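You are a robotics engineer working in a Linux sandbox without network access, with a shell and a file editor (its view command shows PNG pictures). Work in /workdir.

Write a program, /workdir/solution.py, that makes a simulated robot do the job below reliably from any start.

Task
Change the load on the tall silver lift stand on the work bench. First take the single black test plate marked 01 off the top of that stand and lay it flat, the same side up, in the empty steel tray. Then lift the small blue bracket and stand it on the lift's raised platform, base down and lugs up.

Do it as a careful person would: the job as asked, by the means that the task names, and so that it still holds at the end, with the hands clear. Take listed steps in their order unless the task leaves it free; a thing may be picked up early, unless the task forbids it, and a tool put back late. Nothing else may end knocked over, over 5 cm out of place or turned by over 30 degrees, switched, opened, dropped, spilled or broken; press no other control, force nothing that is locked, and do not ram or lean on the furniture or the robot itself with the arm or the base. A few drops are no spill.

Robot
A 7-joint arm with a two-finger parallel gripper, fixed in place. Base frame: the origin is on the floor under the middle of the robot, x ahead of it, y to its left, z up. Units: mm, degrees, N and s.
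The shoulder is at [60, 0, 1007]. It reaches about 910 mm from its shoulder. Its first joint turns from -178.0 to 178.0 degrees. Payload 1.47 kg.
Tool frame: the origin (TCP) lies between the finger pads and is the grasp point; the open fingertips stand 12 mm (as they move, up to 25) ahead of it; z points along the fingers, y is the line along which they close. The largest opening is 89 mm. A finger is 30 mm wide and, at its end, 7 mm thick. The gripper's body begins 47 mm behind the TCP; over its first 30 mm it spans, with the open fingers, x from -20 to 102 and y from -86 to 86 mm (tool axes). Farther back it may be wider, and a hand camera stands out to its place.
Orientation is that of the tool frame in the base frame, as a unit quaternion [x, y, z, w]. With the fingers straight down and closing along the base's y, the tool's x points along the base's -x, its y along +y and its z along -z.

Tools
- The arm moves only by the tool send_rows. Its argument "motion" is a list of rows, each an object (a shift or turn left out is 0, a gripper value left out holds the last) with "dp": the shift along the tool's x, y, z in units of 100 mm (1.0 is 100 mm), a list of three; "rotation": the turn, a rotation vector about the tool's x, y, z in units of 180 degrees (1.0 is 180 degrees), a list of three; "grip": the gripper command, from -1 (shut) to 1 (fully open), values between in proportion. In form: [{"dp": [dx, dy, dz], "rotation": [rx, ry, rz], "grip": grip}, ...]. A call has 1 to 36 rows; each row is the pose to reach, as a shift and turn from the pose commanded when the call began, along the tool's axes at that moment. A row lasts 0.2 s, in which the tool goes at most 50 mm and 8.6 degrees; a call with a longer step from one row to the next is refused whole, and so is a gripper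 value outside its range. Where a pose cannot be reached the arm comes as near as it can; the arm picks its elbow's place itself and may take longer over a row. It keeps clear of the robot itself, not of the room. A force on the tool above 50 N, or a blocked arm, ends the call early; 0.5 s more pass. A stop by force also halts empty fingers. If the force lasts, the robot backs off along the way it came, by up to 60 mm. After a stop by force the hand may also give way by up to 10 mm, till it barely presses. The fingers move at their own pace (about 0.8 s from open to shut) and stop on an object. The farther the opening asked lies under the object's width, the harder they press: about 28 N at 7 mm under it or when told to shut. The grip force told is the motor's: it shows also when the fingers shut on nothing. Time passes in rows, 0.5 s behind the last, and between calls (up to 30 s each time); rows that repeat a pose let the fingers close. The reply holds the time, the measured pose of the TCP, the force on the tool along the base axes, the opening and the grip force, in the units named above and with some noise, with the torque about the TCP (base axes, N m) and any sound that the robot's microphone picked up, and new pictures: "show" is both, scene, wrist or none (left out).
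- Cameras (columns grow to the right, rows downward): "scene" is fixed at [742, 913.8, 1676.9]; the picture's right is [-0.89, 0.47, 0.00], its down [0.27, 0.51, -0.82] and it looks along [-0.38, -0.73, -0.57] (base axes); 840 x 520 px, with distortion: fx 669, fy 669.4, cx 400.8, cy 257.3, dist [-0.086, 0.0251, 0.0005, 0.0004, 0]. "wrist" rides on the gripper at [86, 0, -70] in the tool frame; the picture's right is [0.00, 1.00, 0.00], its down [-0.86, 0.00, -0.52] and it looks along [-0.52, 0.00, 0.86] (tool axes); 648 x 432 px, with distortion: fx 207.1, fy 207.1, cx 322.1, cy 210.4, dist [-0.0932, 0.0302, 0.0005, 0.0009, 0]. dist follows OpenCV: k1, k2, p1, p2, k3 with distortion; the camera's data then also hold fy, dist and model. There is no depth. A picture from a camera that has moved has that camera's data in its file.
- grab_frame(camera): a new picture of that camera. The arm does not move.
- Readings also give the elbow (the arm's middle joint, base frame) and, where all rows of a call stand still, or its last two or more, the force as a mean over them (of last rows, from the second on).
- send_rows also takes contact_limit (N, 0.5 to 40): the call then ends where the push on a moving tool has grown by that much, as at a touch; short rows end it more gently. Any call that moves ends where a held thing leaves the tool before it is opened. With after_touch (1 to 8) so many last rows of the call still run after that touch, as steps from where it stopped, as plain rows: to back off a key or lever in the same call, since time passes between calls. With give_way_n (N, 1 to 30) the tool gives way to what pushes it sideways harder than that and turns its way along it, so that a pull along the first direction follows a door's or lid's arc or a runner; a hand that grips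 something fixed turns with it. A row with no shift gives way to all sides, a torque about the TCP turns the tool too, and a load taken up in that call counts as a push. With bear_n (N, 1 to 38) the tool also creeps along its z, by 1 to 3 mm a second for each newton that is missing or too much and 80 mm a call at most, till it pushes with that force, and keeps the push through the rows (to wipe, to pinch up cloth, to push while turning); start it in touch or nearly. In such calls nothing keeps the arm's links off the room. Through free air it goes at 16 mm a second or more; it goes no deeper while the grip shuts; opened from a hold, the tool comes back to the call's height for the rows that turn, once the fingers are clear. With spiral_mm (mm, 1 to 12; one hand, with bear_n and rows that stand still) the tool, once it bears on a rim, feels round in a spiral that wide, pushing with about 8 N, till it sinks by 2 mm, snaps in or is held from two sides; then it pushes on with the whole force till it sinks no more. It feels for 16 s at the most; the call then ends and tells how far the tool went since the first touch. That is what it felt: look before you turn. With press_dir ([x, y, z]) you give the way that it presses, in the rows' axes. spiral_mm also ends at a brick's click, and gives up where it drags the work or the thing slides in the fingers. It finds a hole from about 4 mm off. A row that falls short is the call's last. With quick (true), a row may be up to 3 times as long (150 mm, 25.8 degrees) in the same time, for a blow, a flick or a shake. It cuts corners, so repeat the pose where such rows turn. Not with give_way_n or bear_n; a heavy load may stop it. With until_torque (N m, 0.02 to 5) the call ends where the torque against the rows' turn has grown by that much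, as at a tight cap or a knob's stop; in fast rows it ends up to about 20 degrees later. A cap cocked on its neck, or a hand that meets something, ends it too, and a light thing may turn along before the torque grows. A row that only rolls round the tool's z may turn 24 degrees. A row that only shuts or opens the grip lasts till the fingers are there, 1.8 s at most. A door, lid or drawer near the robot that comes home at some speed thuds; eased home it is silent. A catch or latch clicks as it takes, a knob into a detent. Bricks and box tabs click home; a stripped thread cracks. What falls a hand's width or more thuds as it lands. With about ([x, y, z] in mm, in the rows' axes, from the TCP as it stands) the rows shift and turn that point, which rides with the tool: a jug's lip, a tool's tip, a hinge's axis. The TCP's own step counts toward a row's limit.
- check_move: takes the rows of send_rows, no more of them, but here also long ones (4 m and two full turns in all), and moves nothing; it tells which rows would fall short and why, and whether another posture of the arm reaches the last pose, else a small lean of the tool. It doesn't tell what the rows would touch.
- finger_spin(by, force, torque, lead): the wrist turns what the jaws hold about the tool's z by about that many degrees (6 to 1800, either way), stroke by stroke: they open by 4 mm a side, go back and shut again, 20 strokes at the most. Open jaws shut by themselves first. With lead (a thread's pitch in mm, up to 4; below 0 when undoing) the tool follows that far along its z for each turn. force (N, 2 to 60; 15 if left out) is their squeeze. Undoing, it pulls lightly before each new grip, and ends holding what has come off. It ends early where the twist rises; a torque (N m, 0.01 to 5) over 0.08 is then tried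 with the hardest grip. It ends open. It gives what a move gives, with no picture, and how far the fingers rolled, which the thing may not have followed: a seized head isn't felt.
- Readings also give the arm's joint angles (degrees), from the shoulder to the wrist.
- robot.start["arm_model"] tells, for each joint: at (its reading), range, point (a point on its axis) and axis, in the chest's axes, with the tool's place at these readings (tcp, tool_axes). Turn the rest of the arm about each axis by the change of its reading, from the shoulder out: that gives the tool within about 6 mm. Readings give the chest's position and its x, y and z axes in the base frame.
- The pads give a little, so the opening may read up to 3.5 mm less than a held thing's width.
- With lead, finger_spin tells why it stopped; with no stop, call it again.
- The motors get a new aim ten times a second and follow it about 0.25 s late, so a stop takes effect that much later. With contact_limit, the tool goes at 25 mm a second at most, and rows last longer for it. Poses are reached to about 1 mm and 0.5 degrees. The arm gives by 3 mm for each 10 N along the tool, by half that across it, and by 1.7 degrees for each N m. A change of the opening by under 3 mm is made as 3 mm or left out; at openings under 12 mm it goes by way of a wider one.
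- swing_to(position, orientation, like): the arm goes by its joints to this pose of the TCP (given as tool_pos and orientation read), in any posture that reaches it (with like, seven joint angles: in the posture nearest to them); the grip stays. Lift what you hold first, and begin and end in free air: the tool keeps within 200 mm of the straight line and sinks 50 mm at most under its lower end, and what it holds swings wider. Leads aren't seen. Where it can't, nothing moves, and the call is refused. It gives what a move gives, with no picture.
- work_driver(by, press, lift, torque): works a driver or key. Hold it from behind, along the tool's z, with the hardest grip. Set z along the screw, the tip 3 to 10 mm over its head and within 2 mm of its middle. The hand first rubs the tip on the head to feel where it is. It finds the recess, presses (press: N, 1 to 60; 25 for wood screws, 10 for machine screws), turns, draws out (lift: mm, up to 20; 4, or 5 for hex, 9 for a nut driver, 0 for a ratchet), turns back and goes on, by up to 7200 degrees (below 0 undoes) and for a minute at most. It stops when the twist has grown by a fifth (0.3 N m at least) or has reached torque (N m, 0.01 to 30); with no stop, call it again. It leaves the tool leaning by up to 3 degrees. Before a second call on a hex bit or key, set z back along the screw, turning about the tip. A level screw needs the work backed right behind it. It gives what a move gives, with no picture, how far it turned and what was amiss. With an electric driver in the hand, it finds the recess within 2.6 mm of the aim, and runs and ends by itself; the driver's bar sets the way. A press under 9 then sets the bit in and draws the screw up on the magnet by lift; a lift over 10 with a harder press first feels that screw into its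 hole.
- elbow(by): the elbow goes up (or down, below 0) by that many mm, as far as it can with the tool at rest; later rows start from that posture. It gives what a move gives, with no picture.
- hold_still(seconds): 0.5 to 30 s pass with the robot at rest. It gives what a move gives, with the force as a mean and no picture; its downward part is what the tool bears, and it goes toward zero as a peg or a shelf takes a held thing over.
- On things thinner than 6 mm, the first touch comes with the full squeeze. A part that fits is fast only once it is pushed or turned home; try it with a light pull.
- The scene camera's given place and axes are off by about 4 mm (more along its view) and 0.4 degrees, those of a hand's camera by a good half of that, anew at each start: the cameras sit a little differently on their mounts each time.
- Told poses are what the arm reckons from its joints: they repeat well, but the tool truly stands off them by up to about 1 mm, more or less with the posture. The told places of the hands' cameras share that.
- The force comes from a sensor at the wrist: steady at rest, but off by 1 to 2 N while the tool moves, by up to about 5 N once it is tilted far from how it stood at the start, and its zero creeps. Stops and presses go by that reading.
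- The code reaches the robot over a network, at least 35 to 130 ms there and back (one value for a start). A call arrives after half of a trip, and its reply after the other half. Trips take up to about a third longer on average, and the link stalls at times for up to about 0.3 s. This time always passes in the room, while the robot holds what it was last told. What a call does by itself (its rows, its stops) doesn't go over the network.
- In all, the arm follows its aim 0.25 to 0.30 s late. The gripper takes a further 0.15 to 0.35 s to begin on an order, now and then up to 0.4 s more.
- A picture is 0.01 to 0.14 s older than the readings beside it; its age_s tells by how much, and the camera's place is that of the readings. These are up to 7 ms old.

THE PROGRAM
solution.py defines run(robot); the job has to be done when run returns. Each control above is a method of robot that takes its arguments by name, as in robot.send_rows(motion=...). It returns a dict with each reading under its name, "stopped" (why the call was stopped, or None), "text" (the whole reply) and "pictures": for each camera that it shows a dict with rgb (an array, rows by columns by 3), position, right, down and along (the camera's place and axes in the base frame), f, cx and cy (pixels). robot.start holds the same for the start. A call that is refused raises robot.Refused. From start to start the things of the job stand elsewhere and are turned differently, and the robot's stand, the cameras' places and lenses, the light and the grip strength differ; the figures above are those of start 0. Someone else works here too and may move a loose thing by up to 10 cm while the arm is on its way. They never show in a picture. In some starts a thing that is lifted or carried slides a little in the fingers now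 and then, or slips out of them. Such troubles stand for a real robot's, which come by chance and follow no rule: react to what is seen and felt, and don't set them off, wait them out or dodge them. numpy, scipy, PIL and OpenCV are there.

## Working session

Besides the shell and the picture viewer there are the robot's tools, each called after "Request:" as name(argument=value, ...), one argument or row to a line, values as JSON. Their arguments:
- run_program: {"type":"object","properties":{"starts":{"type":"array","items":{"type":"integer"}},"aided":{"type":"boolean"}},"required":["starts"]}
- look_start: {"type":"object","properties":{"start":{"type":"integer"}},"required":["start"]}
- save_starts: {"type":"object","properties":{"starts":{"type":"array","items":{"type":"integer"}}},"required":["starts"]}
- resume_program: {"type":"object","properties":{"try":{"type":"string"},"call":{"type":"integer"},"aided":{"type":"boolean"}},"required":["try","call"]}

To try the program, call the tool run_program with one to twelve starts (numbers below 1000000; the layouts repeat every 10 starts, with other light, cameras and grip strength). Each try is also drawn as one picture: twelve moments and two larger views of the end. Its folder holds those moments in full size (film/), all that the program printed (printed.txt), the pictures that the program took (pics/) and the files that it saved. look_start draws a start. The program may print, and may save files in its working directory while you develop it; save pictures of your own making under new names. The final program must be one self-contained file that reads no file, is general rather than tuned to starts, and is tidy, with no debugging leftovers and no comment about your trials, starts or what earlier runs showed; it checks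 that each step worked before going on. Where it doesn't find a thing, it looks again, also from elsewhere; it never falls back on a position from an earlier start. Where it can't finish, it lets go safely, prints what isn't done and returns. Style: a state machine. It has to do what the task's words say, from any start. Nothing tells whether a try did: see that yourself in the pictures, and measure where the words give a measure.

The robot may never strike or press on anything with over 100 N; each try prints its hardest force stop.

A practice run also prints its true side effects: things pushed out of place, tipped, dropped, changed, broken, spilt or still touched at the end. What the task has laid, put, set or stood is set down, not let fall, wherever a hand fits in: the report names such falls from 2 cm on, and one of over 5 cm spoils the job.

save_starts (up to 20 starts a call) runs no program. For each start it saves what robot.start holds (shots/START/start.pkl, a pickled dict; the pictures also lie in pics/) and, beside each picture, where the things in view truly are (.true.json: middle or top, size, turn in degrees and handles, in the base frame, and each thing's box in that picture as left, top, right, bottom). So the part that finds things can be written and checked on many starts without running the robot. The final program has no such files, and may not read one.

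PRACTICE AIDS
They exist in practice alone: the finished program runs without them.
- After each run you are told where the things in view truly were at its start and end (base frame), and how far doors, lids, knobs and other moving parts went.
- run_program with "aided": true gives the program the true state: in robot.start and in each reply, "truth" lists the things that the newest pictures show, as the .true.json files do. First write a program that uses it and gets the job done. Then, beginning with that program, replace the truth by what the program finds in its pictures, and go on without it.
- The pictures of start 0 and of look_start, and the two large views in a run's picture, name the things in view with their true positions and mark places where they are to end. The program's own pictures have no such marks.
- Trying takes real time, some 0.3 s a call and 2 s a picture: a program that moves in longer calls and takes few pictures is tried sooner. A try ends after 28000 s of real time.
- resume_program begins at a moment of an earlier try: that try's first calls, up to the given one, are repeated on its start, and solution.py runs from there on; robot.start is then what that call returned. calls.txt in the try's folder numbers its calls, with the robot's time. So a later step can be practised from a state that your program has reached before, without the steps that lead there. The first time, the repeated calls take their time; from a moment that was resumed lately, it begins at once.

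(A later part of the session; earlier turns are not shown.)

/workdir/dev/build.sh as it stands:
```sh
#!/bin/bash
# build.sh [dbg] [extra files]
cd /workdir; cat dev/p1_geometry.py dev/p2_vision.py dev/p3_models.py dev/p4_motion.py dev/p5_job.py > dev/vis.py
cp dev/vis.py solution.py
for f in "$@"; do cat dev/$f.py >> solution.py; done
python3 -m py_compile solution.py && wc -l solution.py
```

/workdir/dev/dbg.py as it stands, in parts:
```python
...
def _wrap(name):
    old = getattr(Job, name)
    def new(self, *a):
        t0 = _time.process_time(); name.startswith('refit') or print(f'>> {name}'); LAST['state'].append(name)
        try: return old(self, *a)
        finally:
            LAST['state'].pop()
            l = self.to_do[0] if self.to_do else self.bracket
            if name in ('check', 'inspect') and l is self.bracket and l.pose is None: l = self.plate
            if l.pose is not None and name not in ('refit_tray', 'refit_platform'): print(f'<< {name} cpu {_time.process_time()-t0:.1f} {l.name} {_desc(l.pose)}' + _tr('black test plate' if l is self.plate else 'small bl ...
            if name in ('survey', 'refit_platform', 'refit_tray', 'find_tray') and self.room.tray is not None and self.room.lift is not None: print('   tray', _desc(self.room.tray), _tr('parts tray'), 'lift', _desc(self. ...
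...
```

```bash
cd /workdir && for s in 207 206; do echo "=== $s"; grep -vE '^\s*$|^    (send_|swing|hold_|check:)|      fit' runs/049_start$s/printed.txt | cut -c1-200; done
```

```text
=== 207
>> survey
    view 001 
    view 002 
<< survey cpu 3.8 the test plate [ 491.5  479.9 1213.7] yaw 46.9 slope 0.0 TRUE [491.0, 478.0, 1216.0] -43.0 tilt 0 [1213.0, 1218.0]
   tray [290.5 266.8 900. ] yaw 53.2 slope 0.0  TRUE [290.0, 266.0, 903.0] 53.0 tilt None None lift [ 491.5  479.9 1211.2] yaw 46.9 slope 0.0
>> pick
   PLAN pick az 47 tilt 30 width 80.0 at [-2.7  0.   6.3] cost 1.30 J [ 37. -10.  10.  90.   2.  70.   0.]
    view 003 
<< refit_load cpu 0.2 the test plate [ 490.9  478.7 1213.7] yaw 46.7 slope 0.0 TRUE [491.0, 478.0, 1216.0] -43.0 tilt 0 [1213.0, 1218.0]
    view 004 
<< refit_load cpu 0.2 the test plate [ 489.9  478.5 1214.7] yaw 47.1 slope 0.0 TRUE [491.0, 478.0, 1216.0] -43.0 tilt 0 [1213.0, 1218.0]
<< pick cpu 4.9 the test plate [ 489.9  478.5 1214.7] yaw 47.1 slope 0.0 TRUE [439.0, 417.0, 902.0] -42.0 tilt 0 [900.0, 905.0]
PICK: the test plate left the fingers
>> inspect
    view 005 
    view 006 
<< inspect cpu 7.1 the test plate [ 489.9  478.5 1214.7] yaw 47.1 slope 0.0 TRUE [439.0, 417.0, 902.0] -42.0 tilt 0 [900.0, 905.0]
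INSPECT: the test plate is not there
>> inspect
<< inspect cpu 0.0 the test plate [ 489.9  478.5 1214.7] yaw 47.1 slope 0.0 TRUE [439.0, 417.0, 902.0] -42.0 tilt 0 [900.0, 905.0]
>> search
    view 007 
    view 008 
   tray [290.2 266.7 900. ] yaw 53.2 slope 0.0  TRUE [290.0, 266.0, 903.0] 53.0 tilt None None lift [ 489.9  478.5 1212.2] yaw 47.1 slope 0.0
<< search cpu 3.4 the test plate [ 489.9  478.5 1214.7] yaw 47.1 slope 0.0 TRUE [439.0, 417.0, 902.0] -42.0 tilt 0 [900.0, 905.0]
>> inspect
    view 009 
    view 010 
<< inspect cpu 2.2 the test plate [437.9 416.4 902.5] yaw 48.2 slope 0.0 TRUE [439.0, 417.0, 902.0] -42.0 tilt 0 [900.0, 905.0]
>> pick
   PLAN pick az 48 tilt 50 width 80.0 at [-1.7  0.  19.3] cost 5.72 J [ 47. -40.  -0. 154.   2.  17.  -3.]
    view 011 
<< refit_load cpu 0.1 the test plate [437.8 416.7 902.5] yaw 48.0 slope 0.0 TRUE [439.0, 417.0, 902.0] -42.0 tilt 0 [900.0, 905.0]
    view 012 held [437.6 415.8 964.1] yaw 48.4 slope 1.3 change [[1.0, -0.0, -2.0], [-0.0, 1.5, -0.0]] TRUE [439.0, 416.0, 966.0] -42.0 tilt 0 [963.0, 969.0]
<< pick cpu 1.1 the test plate [437.8 416.7 902.5] yaw 48.0 slope 0.0 TRUE [439.0, 416.0, 966.0] -42.0 tilt 0 [963.0, 969.0]
>> carry
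   PLAN place final True [292.1 265.9 927.8] az 143 tilt 52 cost 0.70 J [  24.  -11.   -4.  117.   42.  104. -124.]
<< carry cpu 0.3 the test plate [437.8 416.7 902.5] yaw 48.0 slope 0.0 TRUE [373.0, 344.0, 920.0] 3.0 tilt 19 [900.0, 941.0]
CARRY: the test plate left the fingers
>> inspect
    view 013 
    view 014 
   tray [289.3 265.5 900. ] yaw 53.2 slope 0.0  TRUE [290.0, 266.0, 903.0] 53.0 tilt None None lift [ 489.9  478.5 1212.2] yaw 47.1 slope 0.0
<< inspect cpu 2.1 the test plate [373.2 343.5 919.1] yaw 3.0 slope 19.0 TRUE [373.0, 344.0, 920.0] 3.0 tilt 19 [900.0, 941.0]
>> pick
   PLAN pick az -7 tilt 2 width 80.0 at [-2.3  0.  10.3] cost 2.54 J [ 56.  -1.   1.  95. -11.  95.  50.]
    view 015 
<< refit_load cpu 0.1 the test plate [372.7 343.7 919.1] yaw 3.4 slope 19.0 TRUE [373.0, 344.0, 920.0] 3.0 tilt 19 [900.0, 941.0]
    view 016 held [371.  358.7 979.5] yaw 3.6 slope 19.0 change [[-0.4, -0.0, 0.1], [-0.0, -0.4, 0.0]] TRUE [371.0, 359.0, 980.0] 3.0 tilt 19 [960.0, 1001.0]
<< pick cpu 2.6 the test plate [372.7 343.7 919.1] yaw 3.4 slope 19.0 TRUE [371.0, 359.0, 980.0] 3.0 tilt 19 [960.0, 1001.0]
>> carry
   PLAN place final True [287.8 267.4 922.5] az -37 tilt 14 cost 0.30 J [ 45. -25.  11. 120. -10.  85.  93.]
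    view 017 held [289.1 266.7 941.9] yaw -36.9 slope 1.3 change [[0.4, -0.0, -0.5], [-0.0, 1.3, 0.0]] TRUE [290.0, 267.0, 944.0] -37.0 tilt 1 [941.0, 947.0]
   tray [289.4 266.  900. ] yaw 53.4 slope 0.0  TRUE [290.0, 266.0, 903.0] 53.0 tilt None None lift [ 489.9  478.5 1212.2] yaw 47.1 slope 0.0
<< carry cpu 0.4 the test plate [372.7 343.7 919.1] yaw 3.4 slope 19.0 TRUE [290.0, 266.0, 944.0] -36.0 tilt 1 [941.0, 947.0]
>> lower
<< lower cpu 0.0 the test plate [289.4 266.  905.5] yaw -36.6 slope 0.0 TRUE [290.0, 267.0, 906.0] -37.0 tilt 0 [904.0, 909.0]
>> check
    view 018 
   tray [289.7 265.6 900. ] yaw 53.3 slope 0.0  TRUE [290.0, 266.0, 903.0] 53.0 tilt None None lift [ 489.9  478.5 1212.2] yaw 47.1 slope 0.0
<< check cpu 0.1 the test plate [290.1 266.7 905.5] yaw -37.0 slope 0.0 TRUE [290.0, 267.0, 906.0] -37.0 tilt 0 [904.0, 909.0]
>> inspect
    view 019 
    view 020 
      match_bracket 0.90 [472.7 -52.2 900. ] yaw 118.8 slope 0.0
<< inspect cpu 1.3 the blue bracket [472.7 -52.2 900. ] yaw 118.8 slope 0.0 TRUE [472.0, -52.0, 919.0] -61.0 tilt 0 [900.0, 938.0]
>> pick
   PLAN pick az -61 tilt 35 width 28 at [ 6.2 -0.  31.8] cost 1.70 J [  7. -25.   2. 128. -34.  68.  81.]
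    view 021 
<< refit_load cpu 0.1 the blue bracket [472.8 -52.  900. ] yaw 118.6 slope 0.0 TRUE [472.0, -52.0, 919.0] -61.0 tilt 0 [900.0, 938.0]
<< pick cpu 2.9 the blue bracket [472.8 -52.  900. ] yaw 118.6 slope 0.0 TRUE [443.0, 5.0, 919.0] -61.0 tilt 0 [900.0, 938.0]
PICK: the fingers did not close on the blue bracket
>> inspect
    view 022 
    view 023 
      match_bracket 0.87 [443.2   5.  900. ] yaw 119.0 slope 0.0
<< inspect cpu 1.1 the blue bracket [443.2   5.  900. ] yaw 119.0 slope 0.0 TRUE [443.0, 5.0, 919.0] -61.0 tilt 0 [900.0, 938.0]
>> inspect
    view 024 
    view 025 
      match_bracket 0.86 [443.6   4.7 900. ] yaw 120.1 slope 0.0
<< inspect cpu 1.1 the blue bracket [443.6   4.7 900. ] yaw 120.1 slope 0.0 TRUE [443.0, 5.0, 919.0] -61.0 tilt 0 [900.0, 938.0]
>> pick
   PLAN pick az -60 tilt 35 width 28 at [ 6.2 -0.  31.8] cost 1.53 J [ 18. -28.   3. 129. -34.  75.  88.]
    view 026 
<< refit_load cpu 0.1 the blue bracket [443.6   4.3 900. ] yaw 118.6 slope 0.0 TRUE [443.0, 5.0, 919.0] -61.0 tilt 0 [900.0, 938.0]
    view 027 held [443.6   4.4 947.4] yaw 118.1 slope 2.5 change [[11.3, 0.0, -13.8], [0.0, -2.6, -0.0]] TRUE [444.0, 5.0, 967.0] -62.0 tilt 0 [948.0, 986.0]
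<< pick cpu 3.0 the blue bracket [443.6   4.3 900. ] yaw 118.6 slope 0.0 TRUE [444.0, 5.0, 967.0] -62.0 tilt 0 [948.0, 986.0]
>> lower
<< lower cpu 0.0 the blue bracket [443.6   4.3 900. ] yaw 118.6 slope 0.0 TRUE [444.0, 4.0, 919.0] -61.0 tilt 0 [900.0, 938.0]
>> inspect
    view 028 
    view 029 
      match_bracket 0.91 [444.4   4.  900. ] yaw 118.6 slope 0.0
<< inspect cpu 1.3 the blue bracket [444.4   4.  900. ] yaw 118.6 slope 0.0 TRUE [444.0, 4.0, 919.0] -61.0 tilt 0 [900.0, 938.0]
>> pick
   PLAN pick az -61 tilt 35 width 28 at [ 6.2 -0.  31.8] cost 1.74 J [ 18. -27.   3. 128. -34.  76.  89.]
    view 030 
<< refit_load cpu 0.1 the blue bracket [444.7   4.2 900. ] yaw 118.7 slope 0.0 TRUE [444.0, 4.0, 919.0] -61.0 tilt 0 [900.0, 938.0]
    view 031 held [443.6   3.5 943. ] yaw 118.6 slope 11.7 change [[20.8, -0.0, -11.0], [0.0, -11.7, -0.0]] TRUE [444.0, 4.0, 957.0] -61.0 tilt 0 [938.0, 976.0]
<< pick cpu 3.5 the blue bracket [444.7   4.2 900. ] yaw 118.7 slope 0.0 TRUE [444.0, 4.0, 957.0] -61.0 tilt 0 [938.0, 976.0]
>> lower
<< lower cpu 0.0 the blue bracket [444.7   4.2 900. ] yaw 118.7 slope 0.0 TRUE [447.0, 1.0, 919.0] -61.0 tilt 0 [900.0, 938.0]
>> inspect
    view 032 
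    view 033 
      match_bracket 0.91 [447.    1.3 900. ] yaw 118.7 slope 0.0
<< inspect cpu 1.2 the blue bracket [447.    1.3 900. ] yaw 118.7 slope 0.0 TRUE [447.0, 1.0, 919.0] -61.0 tilt 0 [900.0, 938.0]
>> pick
   PLAN pick az -61 tilt 35 width 28 at [ 6.2 -0.  31.8] cost 1.73 J [ 17. -27.   3. 128. -35.  75.  89.]
    view 034 
<< refit_load cpu 0.1 the blue bracket [447.1   1.3 900. ] yaw 118.6 slope 0.0 TRUE [447.0, 1.0, 919.0] -61.0 tilt 0 [900.0, 938.0]
    view 035 held [446.4   1.5 963.1] yaw 118.2 slope 0.9 change [[1.2, 0.0, -0.8], [-0.0, -0.4, 0.0]] TRUE [447.0, 1.0, 983.0] -62.0 tilt 1 [964.0, 1003.0]
<< pick cpu 3.2 the blue bracket [447.1   1.3 900. ] yaw 118.6 slope 0.0 TRUE [447.0, 1.0, 983.0] -62.0 tilt 1 [964.0, 1003.0]
>> carry
   PLAN place final True [ 486.1  474.3 1246.2] az 47 tilt 34 cost 0.58 J [ 49. -12.  -0.  91.  -1.  67.   1.]
    view 036 held [ 404.6  386.4 1256.2] yaw -133.1 slope 0.3 change [[0.3, 0.0, 0.3], [0.0, -0.3, 0.0]] TRUE [405.0, 386.0, 1277.0] 47.0 tilt 0 [1258.0, 1296.0]
   tray [289.7 265.6 900. ] yaw 53.3 slope 0.0  TRUE [290.0, 266.0, 903.0] 53.0 tilt None None lift [ 491.   479.  1212.8] yaw 45.1 slope 0.0
<< carry cpu 0.4 the blue bracket [447.1   1.3 900. ] yaw 118.6 slope 0.0 TRUE [491.0, 479.0, 1266.0] 46.0 tilt 1 [1247.0, 1286.0]
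>> lower
<< lower cpu 0.0 the blue bracket [ 491.   479.  1212.8] yaw -134.9 slope 0.0 TRUE [492.0, 478.0, 1232.0] 46.0 tilt 0 [1213.0, 1251.0]
>> check
    view 037 
    view 038 
<< check cpu 0.2 the blue bracket [ 491.4  478.5 1212.5] yaw -134.4 slope 0.0 TRUE [492.0, 478.0, 1232.0] 46.0 tilt 0 [1213.0, 1251.0]
>> review
    view 039 
    view 040 
   tray [290.  266.7 900. ] yaw 53.2 slope 0.0  TRUE [290.0, 266.0, 903.0] 53.0 tilt None None lift [ 491.   479.  1212.8] yaw 45.1 slope 0.0
<< review cpu 0.3 the blue bracket [ 491.4  478.5 1212.5] yaw -134.4 slope 0.0 TRUE [492.0, 478.0, 1232.0] 46.0 tilt 0 [1213.0, 1251.0]
 END {'SURVEY': 1, 'SEARCH': 1, 'INSPECT': 9, 'PICK': 7, 'CARRY': 3, 'LOWER': 4, 'CHECK': 2, 'REVIEW': 1} todo []                                                                                       
=== 206
>> survey
    view 001 
    view 002 
<< survey cpu 4.1 the test plate [ 526.1  445.  1216.5] yaw 47.7 slope 0.0 TRUE [526.0, 443.0, 1216.0] -43.0 tilt 0 [1213.0, 1218.0]
   tray [175.  379.6 900. ] yaw 137.1 slope 0.0  TRUE [175.0, 377.0, 903.0] 137.0 tilt None None lift [ 526.1  445.  1214. ] yaw 47.7 slope 0.0
>> pick
   PLAN pick az 48 tilt 30 width 80.0 at [-2.7  0.   6.3] cost 1.30 J [41. -9.  0. 89.  3. 70. -7.]
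    view 003 
<< refit_load cpu 0.2 the test plate [ 526.   442.9 1216.5] yaw 46.5 slope 0.0 TRUE [526.0, 443.0, 1216.0] -43.0 tilt 0 [1213.0, 1218.0]
    view 004 
<< refit_load cpu 0.1 the test plate [ 525.6  442.5 1215.5] yaw 47.2 slope 0.0 TRUE [526.0, 443.0, 1216.0] -43.0 tilt 0 [1213.0, 1218.0]
<< pick cpu 5.4 the test plate [ 525.6  442.5 1215.5] yaw 47.2 slope 0.0 TRUE [441.0, 352.0, 1253.0] -43.0 tilt 4 [1248.0, 1259.0]
>> carry
   PLAN place final True [173.  377.1 924.6] az 47 tilt 30 cost 0.44 J [ 79. -37.   1. 138. -18.  55.  41.]
    view 005 held [175.6 379.9 944.6] yaw 47.0 slope 4.1 change [[2.4, 0.0, -2.6], [0.0, -3.8, -0.0]] TRUE [176.0, 380.0, 945.0] -43.0 tilt 4 [939.0, 951.0]
   tray [174.2 376.7 900. ] yaw 137.1 slope 0.0  TRUE [175.0, 377.0, 903.0] 137.0 tilt None None lift [ 525.6  442.5 1213. ] yaw 47.2 slope 0.0
<< carry cpu 0.4 the test plate [ 525.6  442.5 1215.5] yaw 47.2 slope 0.0 TRUE [174.0, 376.0, 944.0] -43.0 tilt 0 [941.0, 947.0]
>> lower
<< lower cpu 0.0 the test plate [174.2 376.7 905.5] yaw 47.1 slope 0.0 TRUE [175.0, 377.0, 906.0] -43.0 tilt 0 [904.0, 909.0]
>> check
    view 006 
   tray [174.4 377.4 900. ] yaw 137.1 slope 0.0  TRUE [175.0, 377.0, 903.0] 137.0 tilt None None lift [ 525.6  442.5 1213. ] yaw 47.2 slope 0.0
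<< check cpu 0.2 the test plate [174.5 377.6 905.5] yaw 47.6 slope 0.0 TRUE [175.0, 377.0, 906.0] -43.0 tilt 0 [904.0, 909.0]
>> inspect
    view 007 
    view 008 
   tray [173.7 378.2 900. ] yaw 136.8 slope 0.0  TRUE [175.0, 377.0, 903.0] 137.0 tilt None None lift [ 525.6  442.5 1213. ] yaw 47.2 slope 0.0
      match_bracket 0.89 [244.6 234.4 900. ] yaw 39.9 slope 0.0
<< inspect cpu 1.5 the blue bracket [244.6 234.4 900. ] yaw 39.9 slope 0.0 TRUE [245.0, 234.0, 919.0] -140.0 tilt 0 [900.0, 938.0]
>> pick
   PLAN pick az 40 tilt 40 width 28 at [-6.9  0.  31.2] cost 2.74 J [  90.  -40.   -7.  134.  144.  -59. -125.]
    view 009 
<< refit_load cpu 0.1 the blue bracket [245.  234.6 900. ] yaw 39.9 slope 0.0 TRUE [245.0, 234.0, 919.0] -140.0 tilt 0 [900.0, 938.0]
    view 010 held [245.2 235.  939.3] yaw 39.9 slope 10.2 change [[24.1, -0.0, -13.8], [-0.0, -10.3, 0.0]] TRUE [245.0, 235.0, 953.0] -139.0 tilt 0 [934.0, 972.0]
<< pick cpu 4.3 the blue bracket [245.  234.6 900. ] yaw 39.9 slope 0.0 TRUE [245.0, 235.0, 953.0] -139.0 tilt 0 [934.0, 972.0]
>> lower
<< lower cpu 0.0 the blue bracket [245.  234.6 900. ] yaw 39.9 slope 0.0 TRUE [249.0, 239.0, 919.0] -139.0 tilt 0 [900.0, 938.0]
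>> inspect
    view 011 
    view 012 
   tray [173.7 378.8 900. ] yaw 137.1 slope 0.0  TRUE [175.0, 377.0, 903.0] 137.0 tilt None None lift [ 525.6  442.5 1213. ] yaw 47.2 slope 0.0
      match_bracket 0.94 [249.6 239.3 900. ] yaw 40.9 slope 0.0
<< inspect cpu 1.9 the blue bracket [249.6 239.3 900. ] yaw 40.9 slope 0.0 TRUE [249.0, 239.0, 919.0] -139.0 tilt 0 [900.0, 938.0]
>> pick
   PLAN pick az 41 tilt 40 width 28 at [-6.9  0.  31.2] cost 2.69 J [  90.  -39.   -8.  133.  144.  -58. -127.]
    view 013 
<< refit_load cpu 0.1 the blue bracket [249.5 239.1 900. ] yaw 40.6 slope 0.0 TRUE [249.0, 239.0, 919.0] -139.0 tilt 0 [900.0, 938.0]
    view 014 held [248.  238.4 965.4] yaw 40.6 slope 0.3 change [[-0.1, 0.0, 0.2], [0.0, 0.3, 0.0]] TRUE [249.0, 238.0, 984.0] -140.0 tilt 0 [965.0, 1003.0]
<< pick cpu 4.6 the blue bracket [249.5 239.1 900. ] yaw 40.6 slope 0.0 TRUE [249.0, 238.0, 984.0] -140.0 tilt 0 [965.0, 1003.0]
>> carry
   PLAN place final True [ 521.7  437.6 1244.3] az 47 tilt 40 cost 0.69 J [ 25. -17.  12.  99.  11.  58. -11.]
<< carry cpu 0.4 the blue bracket [249.5 239.1 900. ] yaw 40.6 slope 0.0 TRUE [268.0, 270.0, 921.0] -178.0 tilt 1 [901.0, 940.0]
CARRY: the blue bracket left the fingers
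>> inspect
    view 015 
    view 016 
   tray [172.8 378.5 900. ] yaw 137.3 slope 0.0  TRUE [174.0, 377.0, 903.0] 137.0 tilt None None lift [ 525.6  442.5 1213. ] yaw 47.2 slope 0.0
      match_bracket 0.90 [266.5 272.2 900. ] yaw 0.8 slope 0.0
<< inspect cpu 1.9 the blue bracket [266.5 272.2 900. ] yaw 0.8 slope 0.0 TRUE [267.0, 272.0, 919.0] -179.0 tilt 0 [900.0, 938.0]
>> inspect
    view 017 
    view 018 
   tray [173.3 378.1 900. ] yaw 137.0 slope 0.0  TRUE [174.0, 377.0, 903.0] 137.0 tilt None None lift [ 525.6  442.5 1213. ] yaw 47.2 slope 0.0
      match_bracket 0.86 [266.6 272.1 900. ] yaw 0.8 slope 0.0
<< inspect cpu 1.6 the blue bracket [266.6 272.1 900. ] yaw 0.8 slope 0.0 TRUE [267.0, 272.0, 919.0] -179.0 tilt 0 [900.0, 938.0]
>> pick
   PLAN pick az 1 tilt 35 width 28 at [-6.2  0.  31.8] cost 2.11 J [ 71. -40.   3. 138. -33.  73.  80.]
    view 019 
<< refit_load cpu 0.1 the blue bracket [267.2 272.8 900. ] yaw 0.7 slope 0.0 TRUE [267.0, 272.0, 919.0] -179.0 tilt 0 [900.0, 938.0]
    view 020 held [269.6 272.4 938.5] yaw 0.1 slope 9.7 change [[22.4, 0.0, -17.5], [-0.0, -9.5, 0.0]] TRUE [269.0, 273.0, 953.0] -179.0 tilt 1 [934.0, 972.0]
<< pick cpu 3.9 the blue bracket [267.2 272.8 900. ] yaw 0.7 slope 0.0 TRUE [269.0, 273.0, 953.0] -179.0 tilt 1 [934.0, 972.0]
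>> lower
<< lower cpu 0.0 the blue bracket [267.2 272.8 900. ] yaw 0.7 slope 0.0 TRUE [264.0, 272.0, 919.0] 176.0 tilt 0 [900.0, 938.0]
LOWER: the blue bracket left the fingers
>> inspect
    view 021 
    view 022 
   tray [173.1 378.2 900. ] yaw 137.1 slope 0.0  TRUE [174.0, 377.0, 903.0] 137.0 tilt None None lift [ 525.6  442.5 1213. ] yaw 47.2 slope 0.0
      match_bracket 0.86 [264.  272.2 900. ] yaw -3.8 slope 0.0
<< inspect cpu 1.2 the blue bracket [264.  272.2 900. ] yaw -3.8 slope 0.0 TRUE [264.0, 272.0, 919.0] 176.0 tilt 0 [900.0, 938.0]
>> pick
   PLAN pick az -4 tilt 35 width 28 at [-6.2  0.  31.8] cost 2.10 J [ 72. -38.   3. 136. -33.  77.  85.]
    view 023 
<< refit_load cpu 0.1 the blue bracket [264.6 273.  900. ] yaw -4.0 slope 0.0 TRUE [264.0, 272.0, 919.0] 176.0 tilt 0 [900.0, 938.0]
    view 024 held [264.6 272.3 964.9] yaw -4.0 slope 0.0 change [[-0.0, 0.0, -0.1], [-0.0, 0.0, -0.0]] TRUE [265.0, 273.0, 984.0] 176.0 tilt 0 [965.0, 1003.0]
<< pick cpu 3.1 the blue bracket [264.6 273.  900. ] yaw -4.0 slope 0.0 TRUE [265.0, 273.0, 984.0] 176.0 tilt 0 [965.0, 1003.0]
>> carry
   PLAN place final True [ 520.8  438.1 1245.7] az 47 tilt 35 cost 0.44 J [ 41. -13.   0.  92.   4.  66.  -6.]
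    view 025 held [ 441.5  349.6 1255.5] yaw 47.0 slope 0.1 change [[-0.0, -0.0, 0.6], [-0.0, -0.0, -0.0]] TRUE [441.0, 350.0, 1274.0] -133.0 tilt 0 [1255.0, 1293.0]
   tray [173.1 378.2 900. ] yaw 137.1 slope 0.0  TRUE [174.0, 377.0, 903.0] 137.0 tilt None None lift [ 526.1  444.3 1214.9] yaw 45.1 slope 0.0
<< carry cpu 0.4 the blue bracket [264.6 273.  900. ] yaw -4.0 slope 0.0 TRUE [525.0, 445.0, 1262.0] -135.0 tilt 3 [1241.0, 1283.0]
>> lower
<< lower cpu 0.0 the blue bracket [264.6 273.  900. ] yaw -4.0 slope 0.0 TRUE [526.0, 444.0, 1256.0] -135.0 tilt 2 [1236.0, 1277.0]
LOWER: the blue bracket met something on its way down
>> carry
   PLAN place final True [ 521.3  440.4 1247.1] az 45 tilt 35 cost 2.23 J [ 43. -12.   0.  91.   1.  66.  -2.]
    view 026 held [ 438.5  356.  1249.3] yaw 45.3 slope 2.6 change [[2.7, -0.0, -7.0], [-0.0, 2.8, -0.0]] TRUE [438.0, 357.0, 1272.0] -135.0 tilt 3 [1251.0, 1293.0]
   tray [173.1 378.2 900. ] yaw 137.1 slope 0.0  TRUE [174.0, 377.0, 903.0] 137.0 tilt None None lift [ 526.1  444.1 1215. ] yaw 45.1 slope 0.0
<< carry cpu 0.3 the blue bracket [264.6 273.  900. ] yaw -4.0 slope 0.0 TRUE [524.0, 443.0, 1266.0] -135.0 tilt 6 [1243.0, 1288.0]
>> lower
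<< lower cpu 0.0 the blue bracket [ 526.1  444.1 1215. ] yaw 45.1 slope 0.0 TRUE [525.0, 443.0, 1232.0] -135.0 tilt 0 [1213.0, 1251.0]
>> check
    view 027 
    view 028 
<< check cpu 0.2 the blue bracket [ 524.5  443.4 1214.8] yaw 45.3 slope 0.0 TRUE [525.0, 443.0, 1232.0] -135.0 tilt 0 [1213.0, 1251.0]
>> review
    view 029 
    view 030 
   tray [173.7 380.5 900. ] yaw 137.3 slope 0.0  TRUE [174.0, 377.0, 903.0] 137.0 tilt None None lift [ 526.1  444.1 1215. ] yaw 45.1 slope 0.0
<< review cpu 0.3 the blue bracket [ 524.5  443.4 1214.8] yaw 45.3 slope 0.0 TRUE [525.0, 443.0, 1232.0] -135.0 tilt 0 [1213.0, 1251.0]
 END {'SURVEY': 1, 'INSPECT': 5, 'PICK': 5, 'CARRY': 4, 'LOWER': 5, 'CHECK': 2, 'REVIEW': 1} todo []                                                                                                    
```

```bash
cd /workdir && cat dev/p5_job.py
```

```text
# ---------------------------------------------------------------- the job

class State(Enum):
    SURVEY = auto()        # find the lift, with the plate on it, and the tray
    SEARCH = auto()        # look over the bench for the load
    INSPECT = auto()       # look at it closely
    PICK = auto()
    SLIDE = auto()         # the plate lies too near the tray's rim to be gripped
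    CARRY = auto()         # bring it over its place, or over a place for a new grip
    FIND_TRAY = auto()     # the tray is not under the held plate
    LOWER = auto()         # set it down by feel and let go
    CHECK = auto()         # see that it lies where it belongs
    REVIEW = auto()        # see that both loads are still in place
    GIVE_UP = auto()
    DONE = auto()


class Job:
    TRIES = {State.SURVEY: 8, State.SEARCH: 10, State.INSPECT: 120, State.PICK: 50, State.SLIDE: 10,
             State.CARRY: 50, State.FIND_TRAY: 10, State.REVIEW: 4}
    # Pairs of places high over the bench: azimuth from straight toward the work, and radius.
    LOOKOUTS = [[(-14, 360), (14, 360)], [(-30, 400), (0, 310)], [(28, 400), (-4, 420)], [(-55, 400), (-22, 330)]]

    def __init__(self, robot):
        self.rig = Rig(robot)
        self.room = self.rig.room
        self.plate, self.bracket = Plate(), Bracket()
        self.to_do = [self.plate, self.bracket]
        self.work = None           # the picking or putting that is under way
        self.misses = 0            # setbacks with the load in this grip
        self.vain_looks = []       # places of the camera from which the load was last sought in vain
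        self.tray_stayed = False   # a second search found the tray in the same place
        self.reviewed = False
        self.tries = dict.fromkeys(State, 0)
        self.trouble = None

        views = [self.rig.view(picture) for picture in robot.start['pictures'].values()]
        for view in views:
            self.room.note(view)
        self.room.face_bench()
        self.room.forget()
        self.bracket.leads = self.bracket.sightings(views, self.room)[:1]

    @property
    def load(self):
        return self.to_do[0]

    def run(self):
        state = State.SURVEY
        while state is not State.DONE:
            self.tries[state] += 1
            if self.tries[state] > self.TRIES.get(state, np.inf):
                state = State.GIVE_UP
            try:
                state = getattr(self, state.name.lower())()
            except Setback as setback:
                self.trouble = setback
                print(f'{state.name}: {setback}')
                state = self.after_setback(state, setback)

    def after_setback(self, state, setback):
        rig, work, self.work = self.rig, self.work, None
        if isinstance(setback, Dropped):
            pose, rig.held = rig.held_pose, None
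            self.load.leads = [self.room.lift[:3, 3]] * self.room.at_lift(pose) + [np.r_[pose[:2, 3], BENCH_Z]]
            return State.INSPECT
        if state not in (State.PICK, State.SLIDE, State.CARRY, State.LOWER, State.CHECK):
            return state
        if work is not None:
            self.room.mishaps.append(work.tool)
        if rig.held:
            self.misses += 1
            return State.CARRY
        self.load.leads = [self.load.pose[:3, 3]]
        if not isinstance(setback, Blocked):
            return State.INSPECT
        in_tray = self.load is self.plate and self.room.tray_margin(self.plate.pose[None, :3, 3])[0] > 0
        return State.SLIDE if in_tray and state is State.PICK else State.SEARCH

    # ------------------------------------------------------------ looking

    def overview(self, attempt):
        """Views of the whole bench from high up; other ones at each attempt."""
        rig, room, views = self.rig, self.room, []
        now = heading(rig.pose[:3, 3] - room.shoulder) - room.facing
        tilts = (15, 25, 5) if rig.held else (40, 30, 50)
        for azimuth, radius in sorted(self.LOOKOUTS[attempt % len(self.LOOKOUTS)], key=lambda at: abs(at[0] - now)):
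            place = shift(*room.shoulder[:2] + polar(radius, room.facing + azimuth), BENCH_Z + 470)
            if rig.visit([place @ leaning(room.facing + azimuth / 2, tilt) for tilt in tilts], [0, 2, 2]) is not None:
                if not rig.held:
                    rig.set_opening(FULL_OPENING)
                views.append(rig.look())
        if not views:
            raise Setback('no place to look from can be reached')
        return views

    def close_views(self, spot):
        """Two views of a spot from near by, from different directions; other ones after a vain look."""
        rig, views = self.rig, []
        outward = heading(spot - self.room.shoulder)
        poses, costs = [], []
        for azimuth, tilt, away in itertools.product(range(-90, 91, 30), (0, 15, 35, 50, 65, 80), (210, 300)):
            camera = leaning(outward + azimuth, tilt) @ rig.camera
            camera[:3, 3] = spot - away * camera[:3, 2]
            tried = sum(np.linalg.norm(camera[:3, 3] - place) < 60 for place in self.vain_looks)
            poses.append(camera @ np.linalg.inv(rig.camera))
            costs.append(abs(azimuth) / 120 + abs(tilt - 31) / 40 + (away - 210) / 60 + tried)
        directions = (np.array(poses) @ rig.camera)[:, :3, 2]
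        for _ in range(2):
            chosen = rig.visit(poses, costs)
            if chosen is None:
                raise Setback('no place to look from can be reached')
            rig.set_opening(FULL_OPENING)
            views.append(rig.look())
            costs = costs + 10 * (directions @ directions[chosen] > np.cos(np.radians(25)))
        return views

    def spot_tray(self, views, middle, reach):
        rim = shift(*middle[:2], BENCH_Z + TRAY_RIM)
        pose = find_rectangle(TRAY_SHAPE, TRAY_SIZE, views, 'yellow', SLIDING, [rim], reach)
        if pose is not None:
            self.room.tray = pose
        return pose is not None

    def refit_tray(self, views, support=0.78):
        """Follows the tray in new views; False if it is not to be seen in them."""
        fit = fit_outline(TRAY_SHAPE, self.room.tray, views, 'yellow', SLIDING, 12)
        if not fit.good(support, 0.15):
            return self.spot_tray(views, self.room.tray[:3, 3], 260)
        self.room.tray = fit.pose
        return True

    def refit_platform(self, view):
        fit = fit_outline(PLATFORM_SHAPE, self.room.lift, [view], 'colour', LEVEL)
        pose = fit.pose
        if not fit.good(0.7, 0.5):
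            pose = find_rectangle(PLATFORM_SHAPE, (PLATFORM_SIZE,) * 2, [view], 'colour', LEVEL, [self.room.lift], 130)
        if pose is None:
            raise Setback("the lift's platform is not to be seen in its raised place")
        self.room.set_lift(pose)

    def refit_load(self, freedom):
        """Measures the load again in a new view, and tells how far it was off."""
        load = self.load
        fit = fit_outline(load.shape, load.pose, [self.rig.look()], load.cue, freedom, 12)
        if not fit.good(0.65):
            raise Setback(f'{load.name} is not where it was')
        error, load.pose = distance(load.pose, fit.pose)[0], fit.pose
        if load is self.plate and not load.handled:
            self.room.set_lift(load.pose @ shift(z=-PLATE_THICK / 2))
        return error

    # ------------------------------------------------------------ states

    def survey(self):
        room, plate = self.room, self.plate
        views = self.overview(self.tries[State.SURVEY] - 1)
        top = shift(*room.shoulder[:2] + polar(620, room.facing), BENCH_Z + PLATFORM_HEIGHT + PLATE_THICK)
        planes = [shift(z=offset) @ top for offset in (-10, 0, 10)]
        pose = find_rectangle(plate.shape, plate.size, views, plate.cue, LEVEL, planes, 340)
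        if pose is not None:
            plate.pose = pose
            room.set_lift(pose @ shift(z=-PLATE_THICK / 2))
        if not self.spot_tray(views, room.middle, 500):
            self.spot_tray([self.rig.look_from_outside()], room.middle, 500)
        if plate.pose is None or room.tray is None:
            raise Setback('the test plate or the tray is not to be seen')
        self.bracket.leads = self.bracket.leads or self.bracket.sightings(views, room)[:1]
        return State.PICK

    def search(self):
        load = self.load
        self.room.forget()
        views = self.overview(self.tries[State.SEARCH] - 1)
        self.refit_tray(views)
        for spot in load.sightings(views, self.room) + load.sightings([self.rig.look_from_outside()], self.room):
            if len(load.leads) < 3 and all(np.linalg.norm(spot - other) > 70 for other in load.leads):
                load.leads.append(spot)
        if load.handled:
            load.leads.insert(1, self.room.lift[:3, 3])
        return State.INSPECT

    def inspect(self):
        load = self.load
        if load is self.plate and not load.handled:
            return State.SURVEY
        if not load.leads:
            return State.SEARCH
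        spot = load.leads.pop(0)
        views = self.close_views(spot)
        if self.room.tray_margin(spot[None])[0] > -80:
            self.refit_tray(views)
        pose = load.recognise(views, spot, self.room)
        if pose is None:
            self.vain_looks += [view.origin for view in views]
            raise Setback(f'{load.name} is not there')
        load.pose, self.vain_looks = pose, []
        if np.linalg.norm(pose[:2, 3] - spot[:2]) > 45:
            load.leads.insert(0, pose[:3, 3])
            return State.INSPECT
        if not load.is_placed(self.room):
            return State.PICK
        # What has fallen into its place is set down anew, if the fingers can get at it.
        load.reseatings += not load.set_down
        return self.next_load() if load.set_down or load.reseatings > 4 else State.PICK

    def pick(self):
        rig, room, load = self.rig, self.room, self.load
        work = self.work = plan_pick(rig, load)
        grip = work.grip
        gate, hover = room.approach(work.tool, work.back)
        at_lift = room.at_lift(work.tool)
        rig.travel(gate if at_lift else hover, gate, work.joints, then=[hover, work.tool])
        rig.set_opening(grip.opening)
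        if at_lift:
            self.refit_load(SLIDING)
            rig.way_out = [gate]
        for _ in range(3):
            rig.reach(room.approach(load.pose @ grip.tool, work.back)[1], 25.0)
            if self.refit_load(LEVEL if at_lift and load is self.plate else SLIDING) < 4:
                break

        tool = load.pose @ grip.tool
        gate, hover = room.approach(tool, work.back)
        rig.reach(hover, 10.0)
        rig.way_out = [hover, gate] if at_lift else [hover]
        if not rig.feel(between(hover, tool, [0.4])[0], 4.0):
            rig.feel(tool, 2.0)
        if not close(rig.pose, tool, 2.5, 2):
            raise Setback(f'the fingers met something on their way to {load.name}')

        load.handled, load.set_down, self.reviewed = True, False, False
        rig.set_opening(grip.width - rig.SQUEEZE)
        if abs(rig.opening - grip.width + 0.5) > 3.5:
            rig.set_opening(grip.opening)
            raise Setback(f'the fingers did not close on {load.name}')
        rig.held, rig.grip = load, replace(grip, tool=np.linalg.inv(load.pose) @ rig.pose)
        self.misses = 0
        if load.is_placed(room):
            self.work = replace(work, tool=rig.pose, goal=load.pose, final=True)
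            rig.glide(shift(z=28) @ rig.pose, 6.0)
            return State.LOWER
        rig.glide(hover, 8.0)
        if not at_lift:
            rig.look()
            if distance(grip.tool, rig.grip.tool)[0] > 15:     # it has slid to the fingertips: grip it anew
                self.work = replace(work, tool=touchdown(load, load.pose, rig.grip), goal=load.pose)
                return State.LOWER
        rig.way_out.pop(0)
        rig.leave()
        return State.CARRY

    def slide(self):
        """Presses the plate flat with the fingertips and draws it toward the middle of the tray."""
        rig, plate = self.rig, self.plate
        work = self.work = plan_slide(rig, plate)
        way = (self.room.tray - plate.pose)[:3, 3] * (1, 1, 0)
        way *= 25 / max(np.linalg.norm(way), 25)
        gate, hover = self.room.approach(work.tool)
        rig.travel(hover, gate, work.joints, then=[work.tool, shift(*way) @ work.tool])
        rig.set_opening(0)
        rig.way_out = [hover]
        if not rig.feel(shift(z=BENCH_Z - plate.pose[2, 3]) @ work.tool, 3.0):
            raise Setback(f'the fingertips did not come down on {plate.name}')
        rig.way_out = [shift(*way) @ hover]
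        rig.draw(way)
        plate.leads, self.work = [plate.pose[:3, 3] + way], None
        return State.INSPECT

    def carry(self):
        rig, room, load = self.rig, self.room, self.load
        work = self.work = plan_place(rig, load, aside=self.misses > 2)
        gate, hover = room.approach(work.tool)
        at_lift = room.at_lift(work.tool)
        rig.travel(gate if at_lift else hover, gate, work.joints, then=[hover, work.tool])
        if not at_lift:
            rig.way_out = [hover]
            rig.feel(shift(z=30) @ work.tool, 5.0)

        view, goal = rig.look(), work.goal
        if work.final:
            in_seat = np.linalg.inv(load.seat(room)) @ goal
            if at_lift:
                self.refit_platform(view)
            elif self.tray_stayed:
                self.refit_tray([view], support=0.6)
            elif not self.refit_tray([view]):
                return State.FIND_TRAY
            goal, self.tray_stayed = load.seat(room) @ in_seat, False
        tool = touchdown(load, goal, rig.grip)
        if not close(tool, work.tool, 15, 12):
            return State.CARRY

        self.work = replace(work, tool=tool, goal=goal)
        gate, hover = room.approach(tool)
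        rig.way_out = [gate] if at_lift else [hover]
        rig.reach(hover if at_lift else shift(z=30) @ tool, 20.0)
        rig.way_out = [hover, gate] if at_lift else [hover]
        return State.LOWER

    def find_tray(self):
        before = self.room.tray
        self.rig.leave()
        if not (self.refit_tray([self.rig.look()]) or self.refit_tray([self.rig.look_from_outside()])
                or self.spot_tray(self.overview(self.tries[State.FIND_TRAY] - 1), before[:3, 3], 450)):
            raise Setback('the tray is not to be seen')
        self.tray_stayed = distance(before, self.room.tray)[0] < 12
        return State.CARRY

    def lower(self):
        rig, load, work = self.rig, self.load, self.work
        if not (rig.feel(shift(z=9) @ work.tool, 3.0) or rig.feel(shift(z=-8) @ work.tool, 1.0)):
            raise Setback(f'nothing bears {load.name} there')
        if work.final and rig.pose[2, 3] - work.tool[2, 3] > 12:
            raise Setback(f'{load.name} met something on its way down')
        load.pose, load.set_down, load.leads = work.goal, work.final, [work.goal[:3, 3]]
        rig.held = self.work = None
        rig.set_opening(rig.grip.opening)
        return State.CHECK if work.final else State.INSPECT

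    def check(self):
        rig, load, views = self.rig, self.load, []
        while rig.way_out:
            rig.glide(rig.way_out.pop(0), 15.0 if views else 8.0)
            views.append(rig.look())
        fit = fit_outline(load.shape, load.pose, views, load.cue, LEVEL if len(views) > 1 else SLIDING, 12)
        if not fit.good():
            raise Setback(f'{load.name} does not lie as it was put')
        load.pose = fit.pose
        if load is self.plate and not (shows_mark(views[0], load.pose) and self.refit_tray(views)):
            raise Setback('the plate is not seen face up in the tray')
        if not load.is_placed(self.room):
            raise Setback(f'{load.name} is not where it belongs')
        return self.next_load()

    def next_load(self):
        self.to_do.pop(0)
        if self.to_do:
            return State.INSPECT
        return State.DONE if self.reviewed else State.REVIEW

    def review(self):
        views = self.overview(self.tries[State.REVIEW] - 1)
        self.refit_tray(views)
        self.reviewed = True
        for load in (self.plate, self.bracket):
            fit = fit_outline(load.shape, load.pose, views, load.cue, SLIDING, 3)
            if not (fit.good() and close(fit.pose, load.pose, 10, 15) and load.is_placed(self.room)):
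                self.to_do.append(load)
                load.leads = [load.pose[:3, 3]]
        return State.INSPECT if self.to_do else State.DONE

    def give_up(self):
        """Puts down what is held, on the bare bench if it can, and backs away."""
        rig = self.rig
        try:
            rig.leave()
            if rig.held:
                self.put_aside()
            rig.rise()
        except Setback as setback:
            print(f'GIVE_UP: {setback}')
        for load in self.to_do:
            print(f'Not done: {load.task}. Last trouble: {self.trouble}')
        return State.DONE

    def put_aside(self):
        rig = self.rig
        for spot in self.room.free_spots(rig.pose[:3, 3]):
            over = shift(*spot + (0, 0, 110) - rig.pose[:3, 3]) @ rig.pose
            if rig.straight_path([over]) is not None:
                rig.glide(over)
                break
        if not self.room.over_bench(rig.held_pose):
            raise Setback(f'there is no safe place to let go of {rig.held.name}')
        for _ in range(10):
            if rig.feel(shift(z=-60) @ rig.pose, 2.0):
                rig.held = None
                return rig.set_opening(rig.grip.opening)
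        raise Setback(f'nothing bears {rig.held.name}')


def run(robot):
    Job(robot).run()
```

```bash
cd /workdir && sed -i 's/def new(self, \*a):/def new(self, *a, **k):/; s/try: return old(self, \*a)/try: return old(self, *a, **k)/' dev/dbg.py && dev/build.sh dbg
```

```text
1748 solution.py
```

Request:
run_program(
  starts=[139],
  aided=true,
)

```text
start 139: the program ran to its end; ended at 158 s after 98 calls; force stops 0; side effects: none; picture: runs/050_start139/film.png
truly, at the start (base frame, mm): black test plate middle [561.0, 408.0, 1216.0], turned -43.0 degrees; parts tray top [312.0, 359.0, 903.0], turned -125.0 degrees; small blue bracket middle [354.0, 35.0, 919.0], turned -57.0 degrees; lift platen top top [561.0, 408.0, 1213.0], turned -45.0 degrees
truly, at the end (base frame, mm): black test plate middle [314.0, 357.0, 906.0], turned -35.0 degrees; parts tray top [313.0, 359.0, 903.0], turned -125.0 degrees; small blue bracket middle [562.0, 409.0, 1232.0], turned 45.0 degrees; lift platen top top [561.0, 408.0, 1213.0], turned -45.0 degrees; lift platen middle [561.0, 408.0, 1181.0], slid to 99.7 (shut 0.0, open 100.0)
truly, parts that move: lift platen slides from 0 (shut) to 100 (open) mm: 100 at the start, 99.7 to 100 on the way, 99.7 at the end; air start button slides from 0 (shut) to 3 (open) mm: -0 at the start, -0 to -0 on the way, -0 at the end; air vent button slides from 0 (shut) to 3 (open) mm: -0 at the start, -0 to -0 on the way, -0 at the end; lift lever turns from -25 (shut) to 25 (open) degrees: 25 at the start, 25 to 25 on the way, 25 at the end; pusher slides from 0 (shut) to 112 (open) mm: 0 at the start, 0 to 0 on the way, 0 at the end
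```

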